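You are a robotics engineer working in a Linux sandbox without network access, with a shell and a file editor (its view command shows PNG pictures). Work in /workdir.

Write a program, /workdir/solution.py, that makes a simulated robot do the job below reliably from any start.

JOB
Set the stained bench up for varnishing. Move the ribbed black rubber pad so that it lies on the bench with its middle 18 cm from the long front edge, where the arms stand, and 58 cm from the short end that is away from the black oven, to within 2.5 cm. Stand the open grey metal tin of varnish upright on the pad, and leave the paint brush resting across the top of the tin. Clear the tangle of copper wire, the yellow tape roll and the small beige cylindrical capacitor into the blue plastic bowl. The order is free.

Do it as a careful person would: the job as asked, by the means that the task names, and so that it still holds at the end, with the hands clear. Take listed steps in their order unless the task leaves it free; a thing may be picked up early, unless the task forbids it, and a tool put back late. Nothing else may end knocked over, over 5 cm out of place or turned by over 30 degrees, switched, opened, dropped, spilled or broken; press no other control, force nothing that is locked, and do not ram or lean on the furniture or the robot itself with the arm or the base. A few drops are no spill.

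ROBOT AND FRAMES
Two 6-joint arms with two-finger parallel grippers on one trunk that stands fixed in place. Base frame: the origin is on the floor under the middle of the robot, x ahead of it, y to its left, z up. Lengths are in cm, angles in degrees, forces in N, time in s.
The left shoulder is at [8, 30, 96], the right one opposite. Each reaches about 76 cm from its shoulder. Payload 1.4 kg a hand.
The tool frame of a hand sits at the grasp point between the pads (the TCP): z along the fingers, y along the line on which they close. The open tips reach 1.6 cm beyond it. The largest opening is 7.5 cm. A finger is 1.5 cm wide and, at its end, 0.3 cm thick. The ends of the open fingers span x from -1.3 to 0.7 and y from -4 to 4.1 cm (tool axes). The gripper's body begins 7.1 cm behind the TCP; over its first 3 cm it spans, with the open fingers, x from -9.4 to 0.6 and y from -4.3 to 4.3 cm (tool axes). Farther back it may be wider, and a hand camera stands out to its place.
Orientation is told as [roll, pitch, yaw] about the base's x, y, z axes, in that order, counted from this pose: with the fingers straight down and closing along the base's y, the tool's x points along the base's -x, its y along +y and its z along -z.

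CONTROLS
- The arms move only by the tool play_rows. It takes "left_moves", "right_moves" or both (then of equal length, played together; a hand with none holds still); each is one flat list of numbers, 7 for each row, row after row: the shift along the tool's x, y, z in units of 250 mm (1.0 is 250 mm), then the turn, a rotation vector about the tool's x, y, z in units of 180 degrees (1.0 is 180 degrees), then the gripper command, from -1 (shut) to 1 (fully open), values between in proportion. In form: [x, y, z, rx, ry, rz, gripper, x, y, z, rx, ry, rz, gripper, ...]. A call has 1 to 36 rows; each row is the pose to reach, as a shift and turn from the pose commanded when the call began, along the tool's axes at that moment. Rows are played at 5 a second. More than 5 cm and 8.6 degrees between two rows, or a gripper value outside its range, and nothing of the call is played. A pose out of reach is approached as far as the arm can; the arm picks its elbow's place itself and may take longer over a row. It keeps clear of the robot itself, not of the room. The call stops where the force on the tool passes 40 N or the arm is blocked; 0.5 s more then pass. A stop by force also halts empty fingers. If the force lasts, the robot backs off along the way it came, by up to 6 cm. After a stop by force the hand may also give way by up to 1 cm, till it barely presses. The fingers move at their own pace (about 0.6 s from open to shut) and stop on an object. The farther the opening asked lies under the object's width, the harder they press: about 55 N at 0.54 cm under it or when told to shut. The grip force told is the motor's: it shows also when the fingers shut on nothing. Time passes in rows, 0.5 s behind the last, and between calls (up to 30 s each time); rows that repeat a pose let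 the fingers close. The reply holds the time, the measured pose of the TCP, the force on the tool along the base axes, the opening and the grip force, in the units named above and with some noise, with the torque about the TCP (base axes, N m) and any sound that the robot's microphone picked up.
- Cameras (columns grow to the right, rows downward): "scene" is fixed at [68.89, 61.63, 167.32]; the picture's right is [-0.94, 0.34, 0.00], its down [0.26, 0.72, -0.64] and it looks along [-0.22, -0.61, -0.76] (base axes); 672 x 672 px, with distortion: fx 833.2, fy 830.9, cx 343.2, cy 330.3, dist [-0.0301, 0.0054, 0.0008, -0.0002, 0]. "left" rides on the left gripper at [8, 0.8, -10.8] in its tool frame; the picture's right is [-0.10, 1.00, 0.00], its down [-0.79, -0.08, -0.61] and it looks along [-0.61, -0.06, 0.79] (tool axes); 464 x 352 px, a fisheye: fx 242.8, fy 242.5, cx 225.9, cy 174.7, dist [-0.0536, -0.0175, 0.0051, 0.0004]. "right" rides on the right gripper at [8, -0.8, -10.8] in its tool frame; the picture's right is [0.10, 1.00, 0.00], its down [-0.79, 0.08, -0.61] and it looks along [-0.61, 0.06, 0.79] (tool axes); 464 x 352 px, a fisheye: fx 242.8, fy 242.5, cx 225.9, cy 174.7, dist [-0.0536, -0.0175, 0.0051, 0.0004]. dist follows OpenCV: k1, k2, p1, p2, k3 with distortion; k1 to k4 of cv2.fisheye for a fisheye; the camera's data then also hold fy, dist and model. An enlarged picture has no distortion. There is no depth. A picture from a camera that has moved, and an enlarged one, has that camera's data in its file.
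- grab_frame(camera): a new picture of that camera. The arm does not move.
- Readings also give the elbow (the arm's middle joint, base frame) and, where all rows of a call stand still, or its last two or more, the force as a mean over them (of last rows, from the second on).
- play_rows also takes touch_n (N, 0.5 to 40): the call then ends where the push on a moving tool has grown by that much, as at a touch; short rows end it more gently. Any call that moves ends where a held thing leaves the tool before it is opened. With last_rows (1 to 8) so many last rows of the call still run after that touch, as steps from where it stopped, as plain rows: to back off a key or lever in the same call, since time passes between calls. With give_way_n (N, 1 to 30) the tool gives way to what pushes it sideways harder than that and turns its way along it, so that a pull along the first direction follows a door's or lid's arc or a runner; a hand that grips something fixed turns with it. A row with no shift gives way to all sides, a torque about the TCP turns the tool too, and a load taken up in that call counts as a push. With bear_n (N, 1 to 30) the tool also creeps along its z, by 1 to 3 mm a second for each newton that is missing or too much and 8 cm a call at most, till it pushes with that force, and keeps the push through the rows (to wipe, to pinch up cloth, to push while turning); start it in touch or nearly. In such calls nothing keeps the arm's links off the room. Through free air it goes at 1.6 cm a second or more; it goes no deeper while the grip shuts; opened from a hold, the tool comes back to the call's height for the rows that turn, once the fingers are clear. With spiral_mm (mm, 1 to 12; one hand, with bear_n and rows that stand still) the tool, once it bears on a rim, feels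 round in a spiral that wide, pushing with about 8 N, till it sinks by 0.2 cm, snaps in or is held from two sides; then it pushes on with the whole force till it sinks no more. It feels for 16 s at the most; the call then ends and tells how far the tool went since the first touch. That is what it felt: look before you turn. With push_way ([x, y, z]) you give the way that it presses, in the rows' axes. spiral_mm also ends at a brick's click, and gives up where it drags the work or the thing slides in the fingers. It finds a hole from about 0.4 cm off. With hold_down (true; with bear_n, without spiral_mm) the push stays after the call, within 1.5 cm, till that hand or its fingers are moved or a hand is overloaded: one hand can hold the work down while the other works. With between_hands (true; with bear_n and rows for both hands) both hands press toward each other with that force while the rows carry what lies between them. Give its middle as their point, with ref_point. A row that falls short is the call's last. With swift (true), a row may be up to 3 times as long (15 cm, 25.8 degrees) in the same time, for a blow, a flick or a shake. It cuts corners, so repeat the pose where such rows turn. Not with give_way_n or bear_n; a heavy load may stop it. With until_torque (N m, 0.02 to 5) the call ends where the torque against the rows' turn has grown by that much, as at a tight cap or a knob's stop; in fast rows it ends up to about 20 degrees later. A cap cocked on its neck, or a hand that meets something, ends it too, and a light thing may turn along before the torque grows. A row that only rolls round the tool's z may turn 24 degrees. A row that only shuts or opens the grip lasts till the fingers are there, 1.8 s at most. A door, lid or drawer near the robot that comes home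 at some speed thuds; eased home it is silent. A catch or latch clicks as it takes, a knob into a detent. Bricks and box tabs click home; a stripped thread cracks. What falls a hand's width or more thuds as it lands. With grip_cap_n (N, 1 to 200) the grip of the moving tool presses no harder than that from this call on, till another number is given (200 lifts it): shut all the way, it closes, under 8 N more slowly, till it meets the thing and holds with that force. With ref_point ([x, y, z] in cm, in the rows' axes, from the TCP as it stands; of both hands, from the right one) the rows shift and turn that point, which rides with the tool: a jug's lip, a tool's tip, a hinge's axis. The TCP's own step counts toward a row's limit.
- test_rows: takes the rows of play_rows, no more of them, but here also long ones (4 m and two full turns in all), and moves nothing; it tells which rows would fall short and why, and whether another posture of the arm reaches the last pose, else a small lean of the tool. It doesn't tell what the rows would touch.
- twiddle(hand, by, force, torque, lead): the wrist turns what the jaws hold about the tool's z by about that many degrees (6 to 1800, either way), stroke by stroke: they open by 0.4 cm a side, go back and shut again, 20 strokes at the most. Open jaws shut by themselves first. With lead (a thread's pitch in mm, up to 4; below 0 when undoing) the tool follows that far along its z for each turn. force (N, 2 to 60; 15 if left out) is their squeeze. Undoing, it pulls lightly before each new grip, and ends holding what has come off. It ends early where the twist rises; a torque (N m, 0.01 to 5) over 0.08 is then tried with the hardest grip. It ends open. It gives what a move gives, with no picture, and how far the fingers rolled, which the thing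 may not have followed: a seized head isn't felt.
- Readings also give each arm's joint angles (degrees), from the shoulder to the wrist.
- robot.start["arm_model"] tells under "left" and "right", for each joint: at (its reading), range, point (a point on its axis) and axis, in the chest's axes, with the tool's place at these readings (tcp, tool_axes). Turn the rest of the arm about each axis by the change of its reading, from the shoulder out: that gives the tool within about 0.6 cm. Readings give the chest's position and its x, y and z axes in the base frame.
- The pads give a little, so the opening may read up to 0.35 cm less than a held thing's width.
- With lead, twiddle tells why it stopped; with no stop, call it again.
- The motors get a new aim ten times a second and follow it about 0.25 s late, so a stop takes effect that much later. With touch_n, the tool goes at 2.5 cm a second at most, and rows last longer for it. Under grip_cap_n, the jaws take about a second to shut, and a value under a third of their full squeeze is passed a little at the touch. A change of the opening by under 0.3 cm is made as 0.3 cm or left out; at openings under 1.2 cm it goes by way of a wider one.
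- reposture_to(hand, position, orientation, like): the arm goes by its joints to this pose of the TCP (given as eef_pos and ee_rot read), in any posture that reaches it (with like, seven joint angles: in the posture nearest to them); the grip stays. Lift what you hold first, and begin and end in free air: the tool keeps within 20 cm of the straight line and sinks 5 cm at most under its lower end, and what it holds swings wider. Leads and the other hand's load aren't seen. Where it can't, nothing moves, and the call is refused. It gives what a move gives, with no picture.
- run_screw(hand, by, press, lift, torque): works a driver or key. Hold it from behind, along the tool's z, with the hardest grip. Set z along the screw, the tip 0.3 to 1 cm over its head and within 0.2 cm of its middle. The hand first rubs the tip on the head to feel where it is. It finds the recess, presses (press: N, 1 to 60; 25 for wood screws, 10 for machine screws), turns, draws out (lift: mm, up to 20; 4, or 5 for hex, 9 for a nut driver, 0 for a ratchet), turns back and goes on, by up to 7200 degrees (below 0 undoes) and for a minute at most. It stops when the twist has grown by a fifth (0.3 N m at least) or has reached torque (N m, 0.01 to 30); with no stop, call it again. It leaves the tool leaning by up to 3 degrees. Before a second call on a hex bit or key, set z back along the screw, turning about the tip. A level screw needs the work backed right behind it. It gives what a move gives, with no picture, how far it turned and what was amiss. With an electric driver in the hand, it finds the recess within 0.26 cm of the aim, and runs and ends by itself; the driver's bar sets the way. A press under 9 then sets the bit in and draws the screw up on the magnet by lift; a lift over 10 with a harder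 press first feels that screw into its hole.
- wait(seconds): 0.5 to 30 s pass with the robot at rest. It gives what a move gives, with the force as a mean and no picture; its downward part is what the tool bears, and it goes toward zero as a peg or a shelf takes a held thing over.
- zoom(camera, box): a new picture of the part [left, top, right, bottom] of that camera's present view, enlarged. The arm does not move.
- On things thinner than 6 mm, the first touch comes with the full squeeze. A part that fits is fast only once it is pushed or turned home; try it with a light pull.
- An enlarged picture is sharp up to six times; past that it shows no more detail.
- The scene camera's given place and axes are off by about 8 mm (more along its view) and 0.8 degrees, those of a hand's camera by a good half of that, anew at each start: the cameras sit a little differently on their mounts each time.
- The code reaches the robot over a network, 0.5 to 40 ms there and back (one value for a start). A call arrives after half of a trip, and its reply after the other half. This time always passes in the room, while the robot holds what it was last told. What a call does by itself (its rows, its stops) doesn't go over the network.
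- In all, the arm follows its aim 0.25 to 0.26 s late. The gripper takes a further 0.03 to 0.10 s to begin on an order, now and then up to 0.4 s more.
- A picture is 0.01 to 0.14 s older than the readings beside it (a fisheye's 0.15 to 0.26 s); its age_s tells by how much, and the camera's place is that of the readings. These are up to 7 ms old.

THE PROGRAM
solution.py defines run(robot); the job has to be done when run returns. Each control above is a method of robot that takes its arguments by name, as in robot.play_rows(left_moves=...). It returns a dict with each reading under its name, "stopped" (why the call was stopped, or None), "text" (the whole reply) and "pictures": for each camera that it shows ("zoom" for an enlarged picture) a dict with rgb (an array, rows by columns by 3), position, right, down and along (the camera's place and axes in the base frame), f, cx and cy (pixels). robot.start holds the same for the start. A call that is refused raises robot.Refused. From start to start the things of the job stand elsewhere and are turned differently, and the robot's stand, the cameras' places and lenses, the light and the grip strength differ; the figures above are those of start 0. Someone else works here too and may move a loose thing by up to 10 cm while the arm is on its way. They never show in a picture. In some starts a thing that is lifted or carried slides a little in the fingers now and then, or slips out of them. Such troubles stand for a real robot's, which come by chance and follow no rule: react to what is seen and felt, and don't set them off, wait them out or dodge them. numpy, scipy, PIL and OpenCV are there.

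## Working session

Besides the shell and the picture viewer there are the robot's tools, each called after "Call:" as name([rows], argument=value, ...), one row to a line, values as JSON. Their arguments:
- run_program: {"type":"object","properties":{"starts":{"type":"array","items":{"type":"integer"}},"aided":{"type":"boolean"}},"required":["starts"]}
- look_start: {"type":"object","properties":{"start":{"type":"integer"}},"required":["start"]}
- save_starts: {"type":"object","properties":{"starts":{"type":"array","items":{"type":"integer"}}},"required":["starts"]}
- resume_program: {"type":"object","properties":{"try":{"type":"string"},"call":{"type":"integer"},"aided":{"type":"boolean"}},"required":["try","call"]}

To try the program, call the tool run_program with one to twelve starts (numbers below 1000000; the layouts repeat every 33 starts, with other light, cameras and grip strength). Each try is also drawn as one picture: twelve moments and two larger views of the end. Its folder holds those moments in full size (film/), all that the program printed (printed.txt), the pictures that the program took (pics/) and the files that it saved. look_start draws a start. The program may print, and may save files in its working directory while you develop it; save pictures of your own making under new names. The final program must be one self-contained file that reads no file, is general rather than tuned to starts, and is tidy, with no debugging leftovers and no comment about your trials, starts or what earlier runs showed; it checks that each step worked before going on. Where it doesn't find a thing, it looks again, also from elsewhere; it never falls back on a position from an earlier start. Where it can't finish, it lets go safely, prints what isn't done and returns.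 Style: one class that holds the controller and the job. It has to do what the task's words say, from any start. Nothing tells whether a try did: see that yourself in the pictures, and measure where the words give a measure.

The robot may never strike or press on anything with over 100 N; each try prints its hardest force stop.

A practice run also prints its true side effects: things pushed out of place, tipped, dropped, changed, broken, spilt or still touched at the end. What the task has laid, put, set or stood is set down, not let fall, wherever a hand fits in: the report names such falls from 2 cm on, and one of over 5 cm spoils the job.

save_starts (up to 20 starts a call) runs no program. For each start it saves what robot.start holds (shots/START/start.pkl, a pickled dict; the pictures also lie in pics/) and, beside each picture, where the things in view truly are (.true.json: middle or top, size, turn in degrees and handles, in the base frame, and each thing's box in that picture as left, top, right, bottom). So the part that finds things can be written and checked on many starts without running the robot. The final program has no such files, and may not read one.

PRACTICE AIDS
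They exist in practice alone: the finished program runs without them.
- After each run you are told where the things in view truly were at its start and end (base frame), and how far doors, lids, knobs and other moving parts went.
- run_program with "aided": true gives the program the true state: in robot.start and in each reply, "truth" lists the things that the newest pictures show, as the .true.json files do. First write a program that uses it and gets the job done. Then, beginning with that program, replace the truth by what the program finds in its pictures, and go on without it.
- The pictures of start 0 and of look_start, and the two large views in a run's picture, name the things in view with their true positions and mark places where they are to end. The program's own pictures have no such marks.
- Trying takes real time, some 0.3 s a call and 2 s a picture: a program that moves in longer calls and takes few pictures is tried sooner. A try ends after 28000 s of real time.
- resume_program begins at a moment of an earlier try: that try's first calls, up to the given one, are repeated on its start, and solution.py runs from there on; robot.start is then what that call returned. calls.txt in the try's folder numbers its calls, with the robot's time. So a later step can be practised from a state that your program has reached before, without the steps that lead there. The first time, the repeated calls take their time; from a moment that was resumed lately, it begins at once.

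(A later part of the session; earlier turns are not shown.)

```bash
cd /workdir; wc -l src/*.py; cat build.sh; cat src/c_work.py
```

```text
   653 src/a_head.py
   576 src/b_job.py
   554 src/c_work.py
  1783 total
#!/bin/bash
# usage: build.sh [dev tail]
cd /workdir
cat src/a_head.py src/b_job.py src/c_work.py > dev/sol.py
cp dev/sol.py solution.py
if [ -n "$1" ]; then cat dev/$1.py >> solution.py; fi

    def track(self, name, views):
        """Finds a known thing again in new views, at its place or plainly near it. Tells how far it has moved; None
        if the views leave that in doubt."""
        shape, pose = self.things[name]
        views = [self.among(view, name) for view in views]
        (found, margin), new_shape = self.fit(name, shape, pose, views, 0.6), shape
        if margin < 0.1:
            rival, rival_shape, there = self.search(name, views, pose[:3, 3], 13)
            moved = rival_shape != shape or norm((there - pose)[:3, 3]) > 2
            if rival - PLAIN * moved > margin:
                margin, new_shape, found = rival - (PLAIN + FAINT) * moved, rival_shape, there
        if margin < -FAINT:
            return None
        turns = SHAPES[new_shape]["turns"] * DEG
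        if turns:
            found = found @ spin(2, turns * np.round((heading(pose) - heading(found)) / turns))
        if name == "wad" and norm(between(pose, found)[:3]) < 1.5:
            found = shift(found[:3, 3]) @ spin(2, heading(pose))  # only enlarged scene views show its turn
        self.things[name] = new_shape, found
        step = between(pose, found)
        return norm(step[:3]) + norm(step[3:]) * SHAPES[shape]["size"] + 10 * (new_shape != shape)

    def find_again(self, name, views):
        """Tracks a thing; where the views leave it in doubt, the scene camera has a close look as well."""
        moved = self.track(name, views)
        if moved is None:
            moved = self.track(name, views + [self.scene_look(around(self.things[name][1][:3, 3], 14))])
        return moved

    def unchanged(self, views, name, place):
        """Whether the named thing (if any) and the others round a place are still where they were thought to be."""
        moved = self.find_again(name, views) if name else 0
        if moved is None:
            self.refuted.append((name, self.things[name][1][:3, 3]))
            raise RuntimeError(f"the {name} is not where it was")
        for other, (shape, pose) in list(self.things.items()):
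            if other != name and norm((pose[:3, 3] - place)[:2]) < 24 + SHAPES[shape]["size"]:
                distance = self.track(other, views)
                if distance is None or distance < 2:
                    self.things[other] = shape, pose
                else:
                    moved = max(moved, distance)
        return moved < 2

    def fit_held(self, view):
        """Finds how the held thing sits in the hand. Tells how far it has slid, or None if it is not seen there."""
        side, name, shape, inside = self.held
        view = dict(self.among(view, name), pose=self.mount[side])
        fits = [refine(shape, spin(1, turn * DEG) @ inside, [view], [0.5, 0.15, 0.5, 1.5 * DEG, 4 * DEG, 1.5 * DEG],
                       self.rng, 0.003, np.zeros(3)) + (turn,) for turn in (0, -9, 9)]
        pose, rating, _ = max(fits, key=lambda fit: fit[1] - 0.004 * abs(fit[2]))
        if rating < SHAPES[shape]["sure"] - 0.05:
            return None
        slid = norm(apply(pose, skin(shape)) - apply(inside, skin(shape))).max()
        if slid < SLIDE[name]:
            return 0
        self.held = side, name, shape, pose
        return slid

    # -------------------------------------------------------------------------------------------------------- planning

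    def strain(self, side, poses, back, steep):
        """How awkward it is for the arm to come to each tool pose from that far back: infinite if out of reach."""
        spare = np.minimum(self.joints(side, poses)[1], self.joints(side, backed(poses, back, steep))[1] + 0.2)
        lean = np.arccos(np.clip(-poses[..., 2, 2], -1, 1))
        return np.where(spare > 0.6, 2 * np.exp(-np.abs(spare) / 1.5) + ((lean - 15 * DEG) / (35 * DEG)) ** 2, np.inf)

    def effort(self, side, poses, costs, opening, back, steep, **more):
        """The given costs of tool poses, plus the strain and the risk of touching something on the way in."""
        costs = costs + self.strain(side, poses, back, steep)
        best = np.argsort(costs)[:min(2000, np.isfinite(costs).sum())]
        risk = np.full(len(poses), np.inf)
        if len(best):
            room = np.min([self.clearance(side, backed(poses[best], back * part, steep), opening, **more)
                           for part in ((0, 0.25, 0.55, 1) if back > 4 else (0, 1))], axis=0)
            risk[best] = 5 * np.exp(-np.maximum(room, 0) / 0.9) + BLOCKED * (room < 0.35) * (1.05 - 0.1 * room)
        return costs + risk

    def grip_costs(self, name, side, without=()):
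        """The cost of each way to take a thing with that hand."""
        shape, pose = self.things[name]
        local, _, openings, _, costs = grips(shape)
        costs = costs + self.shunned(name, side, pose @ local)
        for opening in np.unique(openings):
            same = openings == opening
            costs[same] = self.effort(side, pose @ local[same], costs[same], opening, HOVER, 1,
                                      close=("bench", name, self.carrier(name)), without=without)
        return np.where(costs < BLOCKED, costs, np.inf)

    def best_place(self, side, name, shape, inside, width, site, without=()):
        """The cheapest of a site's places for a thing that sits like that in the hand: its cost and the thing's pose."""
        choices, best = site["choices"], (np.inf, None)
        tools = site["places"](choices, shape, inside)[0] @ inverse(inside)
        choices = choices[np.isfinite(self.strain(side, tools, site["back"], site["steep"]))][:site.get("sample")]
        for scatter in site.get("scatters", [0]) if len(choices) else []:
            places, costs = site["places"](choices, shape, inside)
            costs = self.effort(side, places @ inverse(inside), costs, min(OPEN, width + 1.6), site["back"], site["steep"],
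                                load=apply(inside, skin(shape)), close=("bench", site["on"]), without=(name, *without))
            if costs.min() < min(best[0], BLOCKED):
                best = costs.min(), places[np.argmin(costs)]
            choices = choices[np.argsort(costs)[:15]]
            mates = self.rng.integers(len(choices), size=(3, 200))
            offspring = choices[mates[0]] + 0.6 * (choices[mates[1]] - choices[mates[2]])
            choices = np.vstack([choices, offspring + 0.6 * scatter * self.rng.normal(size=offspring.shape)])
        return best

    def plan(self, name, site, without=()):
        """The best way to take a thing to a site: its cost (infinite if there is none), hand, grip and end pose."""
        shape, pose = self.things[name]
        local, holding, _, widths, _ = grips(shape)
        plans = [(np.inf, None, None, None)]
        for side in SIDES:
            costs = self.grip_costs(name, side, without) + self.detour(side, pose @ local)
            hopes, usable = costs.copy(), np.argsort(costs)[:min(1200, np.isfinite(costs).sum())]
            if site["on"] != "bowl" and len(usable) and len(site["choices"]):
                places, extra = site["places"](site["choices"], shape, None)
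                some = self.rng.permutation(np.argsort(extra)[:1500])[:100]
                strain = self.strain(side, places[some] @ holding[usable, None], site["back"], site["steep"])
                hopes[:] = np.inf
                hopes[usable] = costs[usable] + (strain + extra[some]).min(1)
            for _ in range(3 if site["on"] == "bowl" else 10):
                index = np.argmin(hopes)
                if not hopes[index] + (3 if site["on"] == "bowl" else 0.5) < min(plan[0] for plan in plans):
                    break
                cost, place = self.best_place(side, name, shape, inverse(holding[index]), widths[index], site, without)
                plans.append((costs[index] + cost, side, index, place))
                steps = between(holding[index], holding)
                hopes[norm(steps[:, :3]) + 5 * norm(steps[:, 3:]) < 1.4] = np.inf
        return min(plans, key=lambda plan: plan[0])

    def detour(self, side, poses):
        """A cost that favours a hand that is out over the bench already, turned as it is."""
        return 0 if side in self.parked else 0.3 * norm(between(self.hand(side), poses)[:, 3:]) - 0.6

    def shunned(self, name, side, poses):
        """An extra cost for grips like those that have failed on that thing."""
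        steps = [between(pose, poses) for other, hand, pose in self.failed if (other, hand) == (name, side)]
        return sum(1.5 * np.exp(-norm(step[:, :3]) / 6 - norm(step[:, 3:]) / 0.5) for step in steps)

    def carrier(self, name):
        """What a thing rests on."""
        height = self.things[name][1][2, 3] - TOP
        return "bench" if height < 0.7 else "pad" if height < 4 else "tin"

    def load_on(self, name):
        """The things that rest on a thing."""
        return [other for other in self.things if other != name and self.carrier(other) == name]

    # A site has choices, which "places" turns into poses of the thing with their costs. It tells what the thing rests
    # on there, and from how far back and how steeply the hand comes.

    def level_site(self, name, on, middle):
        """Upright, with the thing's point of balance on the point that middle() gives."""
        start = heading(self.things[name][1])

        def places(choices, shape, inside):
            poses = shift(middle()) @ spin(2, start + choices[:, 0]) @ inverse(balance(name))
            return poses, np.abs(choices[:, 0]) * (1.0 if name == "pad" else 0.3)

        return dict(choices=grid(np.arange(-180, 180, 5) * DEG), places=places, on=on, back=3.0, steep=12)

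    def free_site(self, name, start, away_from, towards):
        """A free spot of the bench, away from some points and near another."""
        points = self.bench_points(3)
        points = points[self.on_top(points, 7) & (norm(points - self.goal()) < 30)]
        gap = np.min([norm((points - point)[:, :2]) for point in away_from], axis=0) - SHAPES[THINGS[name][0]]["size"]

        def places(choices, shape, inside):
            index, turn = choices[:, 0].astype(int), choices[:, 1]
            costs = 0.06 * norm(points[index] - towards) + 3 * np.exp((6 - gap[index]) / 3) + 0.4 * np.abs(turn)
            return shift(points[index]) @ spin(2, start + turn), costs

        choices = grid(np.flatnonzero(gap > 6), np.arange(-180, 180, 15) * DEG)
        return dict(choices=choices, places=places, on="bench", back=2.5, steep=12)

    def bowl_site(self):
        """Low in the bowl, just above its floor or what lies there already."""

        def places(choices, shape, inside):
            turn, lean, roll, x, y, rise = choices.T
            poses = spin(2, turn) @ spin(1, np.pi - lean) @ spin(2, roll) @ inside
            poses = shift(x, y, 0) @ shift(-apply(poses, skin(shape)).mean(1)) @ poses
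            points = apply(poses, skin(shape))
            floor = np.interp(norm(points[..., :2]), *np.transpose(BOWL_INSIDE))
            for top in self.cleared.values():
                floor = np.maximum(floor, np.interp(norm(points[..., :2] - top[:2]), [2, 3], [top[2], 0]))
            lift = (floor - points[..., 2]).max(1) + 0.55 + np.abs(rise)
            lowest = points[..., 2].min(1) + lift
            costs = 0.8 * lowest + np.abs(rise) + 10 * np.maximum(lowest - 4.2, 0) + 0.2 * np.abs(np.hypot(x, y) - 1.8)
            return shift(self.things["bowl"][1][:3, 3]) @ shift(0, 0, lift) @ poses, costs

        units = np.array([DEG, DEG, DEG, 1, 1, 1])
        choices = self.rng.uniform([-110, -10, -120, -4, -4, 0], [110, 70, 120, 4, 4, 5], (40000, 6)) * units
        choices[::2, 2] *= 0.25
        scatters = np.outer(np.r_[0.8 ** np.arange(10), 0], np.array([12, 6, 12, 1, 1, 0.7]) * units)
        return dict(choices=choices, sample=600, scatters=scatters, places=places, on="bowl", back=11.0, steep=1)

    def site_for(self, name):
        if name in SCRAP:
            return self.bowl_site()
        if name == "pad":
            return self.level_site(name, "bench", self.goal)
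        on, height = SUPPORT[name], PAD_HEIGHT if name == "tin" else TIN_HEIGHT
        return self.level_site(name, on, lambda: self.things[on][1][:3, 3] + height * UP)

    # -------------------------------------------------------------------------------------------------------- handling

    def back_away(self, side, distance):
        """Draws a hand back from where it is by as much of that distance as it can reach."""
        poses = np.array([backed(self.hand(side), part * distance, steep)
                          for part in (1, 0.75, 0.5, 0.25) for steep in (1, 0.3)])
        poses = poses[self.joints(side, poses)[1] > 0.1]
        if len(poses):
            self.move(side, poses[0], pace=1.2)

    def take(self, name, side, index):
        """Grips a thing and lifts it a little. False if something has moved, so that a new plan is needed."""
        shape = self.things[name][0]
        grip, holding, opening, width, _ = (column[index] for column in grips(shape))

        def target(back):
            return backed(self.things[name][1] @ grip, back)

        self.failed.append((name, side, target(0)))
        self.travel(side, target(HOVER))
        self.set_fingers(side, opening)
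        if not self.unchanged([self.hand_look(side)], name, target(0)[:3, 3]):
            self.failed.pop()
            return False
        self.move(side, target(NEAR), 0.4)
        moved = self.track(name, [self.hand_look(side)])
        if moved is not None and moved > 2:
            self.failed.pop()
            return False
        if moved is None and not self.unchanged([self.scene_look(around(target(0)[:3, 3], 14))], name, target(0)[:3, 3]):
            return False
        self.move(side, target(NEAR - 1), 0.2)
        self.move(side, target(0), 0.15, rounds=5)
        if norm(between(self.hand(side), target(0))[:3] * [1, 1, 0.6 if name == "wad" else 0.8]) > 0.7:
            raise RuntimeError(f"the fingers did not come down round the {name}")
        openings = np.r_[np.arange(opening, max(width - 0.8, 1.2), -0.7)[1:], 0, 0, 0]
        self.play(side, np.tile(self.command[side], (len(openings), 1, 1)), openings, grip_cap_n=SQUEEZE.get(name, 200))
        if abs(self.width(side) - width + 0.1) > (1.3 if name == "wad" else 0.9):
            self.set_fingers(side, opening, 3)
            raise RuntimeError(f"the fingers did not get the {name}")
        miss = (inverse(self.hand(side)) @ self.things.pop(name)[1] @ grip)[:3, 3]
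        self.held = side, name, shape, shift(miss * [1, 0, 1]) @ inverse(holding)
        self.move(side, backed(self.hand(side), 2.5, 6), 0.5, pace=0.6)
        self.check_hold(self.hand_look(side) if name not in SCRAP else None)
< truncated lines 262-310 >
...     self.held = None
        self.failed = [entry for entry in self.failed if entry[0] != name]
        if on == "bowl":
            points = apply(pose, skin(shape)) - self.things["bowl"][1][:3, 3]
            self.cleared[name] = np.r_[points.mean(0)[:2], min(points[:, 2].max() - 0.6, np.ptp(points[:, 2]) + 1.5)]
        else:
            self.things[name] = shape, self.resting(name, (shift(pose[:3, 3]) @ spin(2, heading(pose)))[None])[0]
        self.set_fingers(side, min(OPEN, self.width(side) + (2.6 if name == "tin" else 1.6)), 3)
        self.back_away(side, 11 if on == "bowl" else HOVER)
        if on != "bowl" and self.find_again(name, [self.hand_look(side)]) is None:
            raise RuntimeError(f"the {name} is not where it was set down")

    def best_stroke(self, name, without=()):
        """The best way to stroke a flat thing towards an arm. The hand lies on its side, where it reaches farthest,
        and the lower fingertip does the work, on the thing or behind it. Gives the cost (infinite if there is no
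        way), the hand, the tool's pose at the height of the thing's top, and the stroke's direction."""
        (shape, pose), plans = self.things[name], [(np.inf, None, None, None)]
        middle, slide = (pose @ balance(name))[:3, 3], 3 if name == "pad" else STROKE + 1
        near, aside, turn, lean, roll = grid(np.r_[-8.5:4:0.5, 4:6.1:0.25], [0, -1.2, 1.2, -3.5, 3.5],
                                             range(-30, 31, 10), range(40, 77, 3), [-90, 90]).T
        from_tip = spin(2, roll * DEG) @ shift(0, np.sign(roll) * (STROKE_OPENING / 2 + 0.3), -1.6)
        for side, bend in itertools.product(SIDES, (0, -20, 20, -40, 40)):
            away = middle - arm_base(side)
            axes = shift(middle + FLAT[shape] * UP) @ spin(2, np.arctan2(away[1], away[0]) + bend * DEG)
            pull, spots = -axes[:3, 0], axes @ shift(-near, aside, 0) @ spin(2, turn * DEG)
            touch, pressed = (spots @ spin(1, np.pi - angle * DEG) @ from_tip for angle in (lean, lean + 4))
            trail = spots[:, None, :3, 3] + np.arange(-0.75, 5, 0.25)[:, None] * pull - 0.6 * UP
            under, spare = distance_to(shape, pose, trail) < -0.1, self.joints(side, touch)[1]
            behind = (name == "pad") & (lean < 56) & np.isin(under.argmax(1), (11, 12))
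            usable = (under[:, 0] | behind) & (under.sum(1) > 3) & (spare > 0.6)
            drawn = apply(pose, skin(shape)) + slide * pull
            gap = min([9] + [distance_to(*thing, drawn).min() for other, thing in self.things.items()
                             if other not in (name, *without)])
            if usable.any() and gap > 0.3 and self.on_top(middle[None] + slide * pull, 5).all():
                askew = (heading(pose) - heading(axes)) * (name in ("pad", "brush")) + 7 * DEG * aside
                costs = 0.03 * (abs(bend) + np.abs(turn)) + 12 * np.exp(-under.sum(1) / 10) - 5 * behind
                costs += 3.5 * np.arcsin(np.abs(np.sin(askew)))  # drawn at one end, a long thing turns to suit a grip
                costs += np.interp(spare, [0.6, 1.0, 2.0], [7, 3, 0]) + 5 * np.exp(-gap / 2)
                costs += self.shunned(name, side, touch) + self.detour(side, touch)
                for poses in (pressed, shift(STROKE * pull - 0.8 * UP) @ touch):
                    costs[usable] += self.effort(side, poses[usable], 0, STROKE_OPENING, 3, 3, close=("bench", name),
                                                 without=without)
                best = np.argmin(np.where(usable, costs, np.inf))
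                plans += [(costs[best], side, touch[best], pull)] if costs[best] < BLOCKED / 2 else []
        return min(plans, key=lambda plan: plan[0])

    def draw_nearer(self, name):
        """Brings a flat thing within reach of a grip. The fingertip slides on it, so this takes several quick strokes."""
        cost = np.inf
        for _ in range(14):
            _, side, touch, pull = self.best_stroke(name)
            if side is None:
                self.clear_for_stroke(name)
                break
            shape, pose = self.things[name]
            self.travel(side, backed(touch, 3, 3))
            self.set_fingers(side, STROKE_OPENING)
            if not self.unchanged([self.hand_look(side)], name, pose[:3, 3]):
                break
            touch, pose = shift(self.things[name][1][:3, 3] - pose[:3, 3]) @ touch, self.things[name][1]
            if self.joints(side, touch)[1] < 0.5:
                continue
            self.move(side, shift(0.6 * UP) @ touch, 0.25, rounds=4)
            self.move(side, shift(DRAW_PRESS * (0.3 * pull - UP)) @ touch)
            self.play(side, shift(np.outer([0.5, 1], STROKE * pull)) @ self.command[side], np.full(2, STROKE_OPENING))
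            self.move(side, shift(STROKE * pull + 4 * UP) @ touch, pace=2)
            self.things[name] = shape, shift((1.8 if name == "pad" else STROKE) * pull) @ pose
            if self.find_again(name, [self.hand_look(side)]) is not None:
                if ((apply(self.things[name][1], skin(shape)) - apply(pose, skin(shape))) @ pull).max() < 0.4:
                    self.failed.append((name, side, touch))
                else:
                    self.setbacks[name] = max(0, self.setbacks[name] - 0.3)
            before, cost = cost, self.grip_costs(name, side, set(self.things) - {name, "bowl"}).min()
            if self.things[name][0] != shape or cost < 3.5 or before <= cost < np.inf:
                break

    def clear_for_stroke(self, name):
        """Sets aside what is most in the way of an arm that stretches out to a thing."""
        others = set(self.things) - {name, "bowl"}
        _, side, touch, _ = self.best_stroke(name, others)
        line = np.linspace(arm_base(side or "left"), self.things[name][1][:3, 3], 16)
        gaps = {other: distance_to(*self.things[other], line).min() for other in others if not self.load_on(other)}
        if side is None or not gaps or not self.set_aside(min(gaps, key=gaps.get), *line):
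            raise RuntimeError(f"the {name} is out of reach")

    def carry_out(self, name, site, plan):
        if self.take(name, *plan[1:3]):
            self.put(site)

    def shift_to(self, name, sites):
        """Takes a thing to the first of the sites for which there is a plan; False if there is none."""
        for site in sites:
            plan = self.plan(name, site)
            if np.isfinite(plan[0]):
                self.carry_out(name, site, plan)
                return True
        return False

    def set_aside(self, name, *points):
        """Takes a thing away from the points and the pad's goal: scrap into the bowl, if that can be done."""
        pose = self.things[name][1]
        sites = [self.bowl_site()] if name in SCRAP and "bowl" in self.things else []
        return self.shift_to(name, sites + [self.free_site(name, heading(pose), [self.goal(), *points], pose[:3, 3])])

    def make_way(self, name):
        """For a thing that no hand can take to its place: moves what hinders it, or else the thing itself a part of
        the way, to where the other hand or another grip can go on."""
        (shape, pose), site = self.things[name], self.site_for(name)
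        end = self.things["bowl"][1][:3, 3] if name in SCRAP else self.goal()
        others = [other for other in self.things if other not in (name, "bowl", site["on"], self.carrier(name))]
        for other in sorted(others, key=lambda other: (other not in SCRAP, other == "tin")):
            there = self.things[other][1][:3, 3]
            near = min(norm(there - pose[:3, 3]), norm(there - end)) < 30 and not self.load_on(other)
            if near and np.isfinite(self.plan(name, site, (other,))[0]) and self.set_aside(other, pose[:3, 3]):
                return
        for towards in (end, (end + self.goal()) / 2, self.patch([10], [GOAL_ALONG])[0]):
            stopover = self.free_site(name, heading(pose), [pose[:3, 3]], towards)
            plan = self.plan(name, stopover)
            if np.isfinite(plan[0]):
                self.things[name] = shape, plan[3]
                onward = self.plan(name, site)[0]
                self.things[name] = shape, pose
                if np.isfinite(onward):
                    self.carry_out(name, stopover, plan)
                    return
        if shape not in FLAT or self.carrier(name) != "bench":
            raise RuntimeError(f"no hand can take the {name} to its place")
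        self.draw_nearer(name)

    # --------------------------------------------------------------------------------------------------------- the work

    def undone(self):
        """The things that are not yet where they belong, in the order of the work."""
        names = [name for name in SCRAP if name not in self.cleared]
        at = {name: (pose @ balance(name))[:3, 3] for name, (_, pose) in self.things.items()}
        loaded = "tin" in self.load_on("pad")
        done = "pad" in at and norm(at["pad"] - self.goal()) < (1.8 if loaded else 1.0)
        names += [] if done else ["pad"]
        done = done and loaded and norm((at["tin"] - at["pad"])[:2]) < 1.6
        names += [] if done else ["tin"]
        done = done and "brush" in self.load_on("tin") and norm((at["brush"] - at["tin"])[:2]) < 2.5
        return names + ([] if done else ["brush"])

    def due(self):
        """The things whose turn it may be: the scrap and the pad come first, then the tin, then the brush."""
        names = self.undone()
        names = [name for name in names if name in SCRAP] + [name for name in names if name not in SCRAP][:1]
        names = [name for name in names if self.setbacks[name] < PATIENCE]
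        return [name for name in names if name in (*SCRAP, "pad")] or names

    def advance(self):
        """Does the next piece of the work, the easiest first."""
        names = [name for name in self.due() if name in self.things and SUPPORT[name] in (*self.things, "bench")]
        self.current = (names or self.due())[0]
        if not names:
            raise RuntimeError(f"the {self.current} or its place is not in sight")
        sites = {name: self.site_for(name) for name in names if not self.load_on(name)}
        plans = {name: self.plan(name, site) for name, site in sites.items()}
        costs = {name: self.grip_costs(name, side)[index] + LATER.get(name, 0) + self.setbacks[name]
                 for name, (cost, side, index, _) in plans.items() if np.isfinite(cost)}
        if costs:
            name = self.current = min(costs, key=costs.get)
            self.carry_out(name, sites[name], plans[name])
            return
        name = self.current = min(names, key=self.setbacks.get)
        self.setbacks[name] += 0.5
        if not self.load_on(name):
            self.make_way(name)
            return
        while self.load_on(name):
            name = self.load_on(name)[0]
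        if not self.set_aside(name, self.things[self.current][1][:3, 3]):
            raise RuntimeError(f"the {name} cannot be taken off")

    def look_in_bowl(self):
        """The names of the scrap that a hand sees in the bowl."""
        bowl, seen = self.things["bowl"][1], set()
        for side in sorted(SIDES, key=lambda side: norm(arm_base(side) - bowl[:3, 3])):
            if not seen >= set(SCRAP) - set(self.things):
                view = self.look_at(side, apply(bowl, grid([-4, 4], [-4, 4], [2])), 26, 0.98)
                seen.update(scrap_in_bowl(view, bowl) if view else [])
        return seen

    def inspect(self):
        """With the arms out of the way, finds all things again; a hand looks for those that the scene camera misses."""
        for side in SIDES:
            self.park(side)
        views = [self.scene_look(self.bench_points(4), 3)]
        self.find_all(views)
        if "bowl" in self.things and set(SCRAP) - set(self.things) - self.confirmed:
            self.confirmed |= self.look_in_bowl() - set(self.things)
            self.cleared.update({name: 2.5 * UP for name in self.confirmed - set(self.cleared)})
            for name in set(self.cleared) - self.confirmed:
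                found = self.search(name, [self.among(views[0])])
                if self.credit(name, *found) > (0.4 if name == "wad" else 0.05):
                    self.things[name] = found[1:]
                    del self.cleared[name]
        for length in self.rng.permutation(np.arange(self.length - 15, 10, -20)):
            sure = {name for name, (_, pose) in self.things.items() if not self.doubted(name, pose)}
            if set(THINGS) - sure - set(self.cleared):
                points = self.patch([5, 17, 29, 41], [length - 12, length, length + 12])
                view = self.look_at(min(SIDES, key=lambda side: norm(arm_base(side) - points.mean(0))), points)
                views += [view] if view else []
                self.find_all(views)
        self.make_map(views[0])

    def free_hands(self):
        """Sets down what a hand still holds, opens the hands and folds the arms away."""
        if self.held:
            side, name, shape, inside = self.held
            pose = self.hand(side) @ inside
            self.attempt(lambda: self.put(self.free_site(name, heading(pose), [self.goal()], pose[:3, 3])))
        if self.held:
            drop = apply(self.hand(side) @ self.held[3], skin(shape))[:, 2].min() - TOP + 0.5
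            commands = shift(0, 0, -np.linspace(0, drop, 31)[1:]) @ self.command[side]
            with contextlib.suppress(RuntimeError):
                self.play(side, commands, np.zeros(len(commands)), touch_n=8)
            self.held = None
        for side in set(SIDES) - self.parked:
            if self.opening[side] == 0:
                self.set_fingers(side, min(OPEN, self.width(side) + 2), 3)
            self.back_away(side, 8)
            self.set_fingers(side, OPEN)
            self.park(side)

    def attempt(self, step):
        """Runs a step and tells whether it went through."""
        try:
            step()
            return True
        except Exception as trouble:
            print("Setback:", trouble)
            return False

    def work(self):
        checked = False
        if any(self.attempt(self.survey) for _ in range(3)):
            for _ in range(STEP_LIMIT):
                if self.due():
                    checked = False
                    if not self.attempt(self.advance):
                        self.setbacks[self.current] += 1
                        checked = self.attempt(self.free_hands) and self.attempt(self.inspect)
                elif checked:
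                    break
                else:
                    checked = self.attempt(self.inspect)
        any(self.attempt(self.free_hands) for _ in range(3))
        for name in self.undone():
            print(f"Not done: the {name} is not in its place.")
        if not self.undone():
            print("The bench is set up for varnishing.")


def run(robot):
    BenchJob(robot).work()
```

```bash
cd /workdir; sed -n 222,285p src/c_work.py
```

```text
        def target(back):
            return backed(self.things[name][1] @ grip, back)

        self.failed.append((name, side, target(0)))
        self.travel(side, target(HOVER))
        self.set_fingers(side, opening)
        if not self.unchanged([self.hand_look(side)], name, target(0)[:3, 3]):
            self.failed.pop()
            return False
        self.move(side, target(NEAR), 0.4)
        moved = self.track(name, [self.hand_look(side)])
        if moved is not None and moved > 2:
            self.failed.pop()
            return False
        if moved is None and not self.unchanged([self.scene_look(around(target(0)[:3, 3], 14))], name, target(0)[:3, 3]):
            return False
        self.move(side, target(NEAR - 1), 0.2)
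        self.move(side, target(0), 0.15, rounds=5)
        if norm(between(self.hand(side), target(0))[:3] * [1, 1, 0.6 if name == "wad" else 0.8]) > 0.7:
            raise RuntimeError(f"the fingers did not come down round the {name}")
        openings = np.r_[np.arange(opening, max(width - 0.8, 1.2), -0.7)[1:], 0, 0, 0]
        self.play(side, np.tile(self.command[side], (len(openings), 1, 1)), openings, grip_cap_n=SQUEEZE.get(name, 200))
        if abs(self.width(side) - width + 0.1) > (1.3 if name == "wad" else 0.9):
            self.set_fingers(side, opening, 3)
            raise RuntimeError(f"the fingers did not get the {name}")
        miss = (inverse(self.hand(side)) @ self.things.pop(name)[1] @ grip)[:3, 3]
        self.held = side, name, shape, shift(miss * [1, 0, 1]) @ inverse(holding)
        self.move(side, backed(self.hand(side), 2.5, 6), 0.5, pace=0.6)
        self.check_hold(self.hand_look(side) if name not in SCRAP else None)
        return True

    def check_hold(self, view=None):
        """Makes sure that the thing is still in the hand, and tells how far it has slid there."""
        side, name = self.held[:2]
        slid = self.fit_held(view) if view else 0
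        if (slid is None) if name == "tin" else self.width(side) < 0.7:
            self.held = None
            raise RuntimeError(f"the {name} is not in the hand")
        return slid or 0

    def put(self, site):
        """Carries the held thing to a site, sets it down there and draws the hand back."""
        side, name, shape, _ = self.held
        on = site["on"] if site["on"] != "bench" else None
        for _ in range(4):
            cost, place = self.best_place(side, name, shape, self.held[3], self.width(side), site)
            if not np.isfinite(cost):
                raise RuntimeError(f"no room to set the {name} down")
            before = self.things[on][1] if on else np.eye(4)
            self.travel(side, backed(place @ inverse(self.held[3]), site["back"], site["steep"]))
            views = [self.hand_look(side), self.scene_look(around(place[:3, 3], 16))]
            slid = self.check_hold(views[0] if name not in SCRAP else None)
            hidden = name == "tin"
            if self.unchanged(views, None if hidden else on, place[:3, 3]) and slid < 2:
                break
            if hidden and on and "pad" in self.undone():
                raise RuntimeError("the pad has been moved")
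        else:
            raise RuntimeError(f"the place for the {name} keeps changing")
        place = shift(self.things[on][1][:3, 3] - before[:3, 3]) @ place if on else place
        tool = place @ inverse(self.held[3])
        if on == "bowl":
            self.move(side, backed(tool, 8), 0.4)
            self.move(side, backed(tool, 2), 0.3)
```

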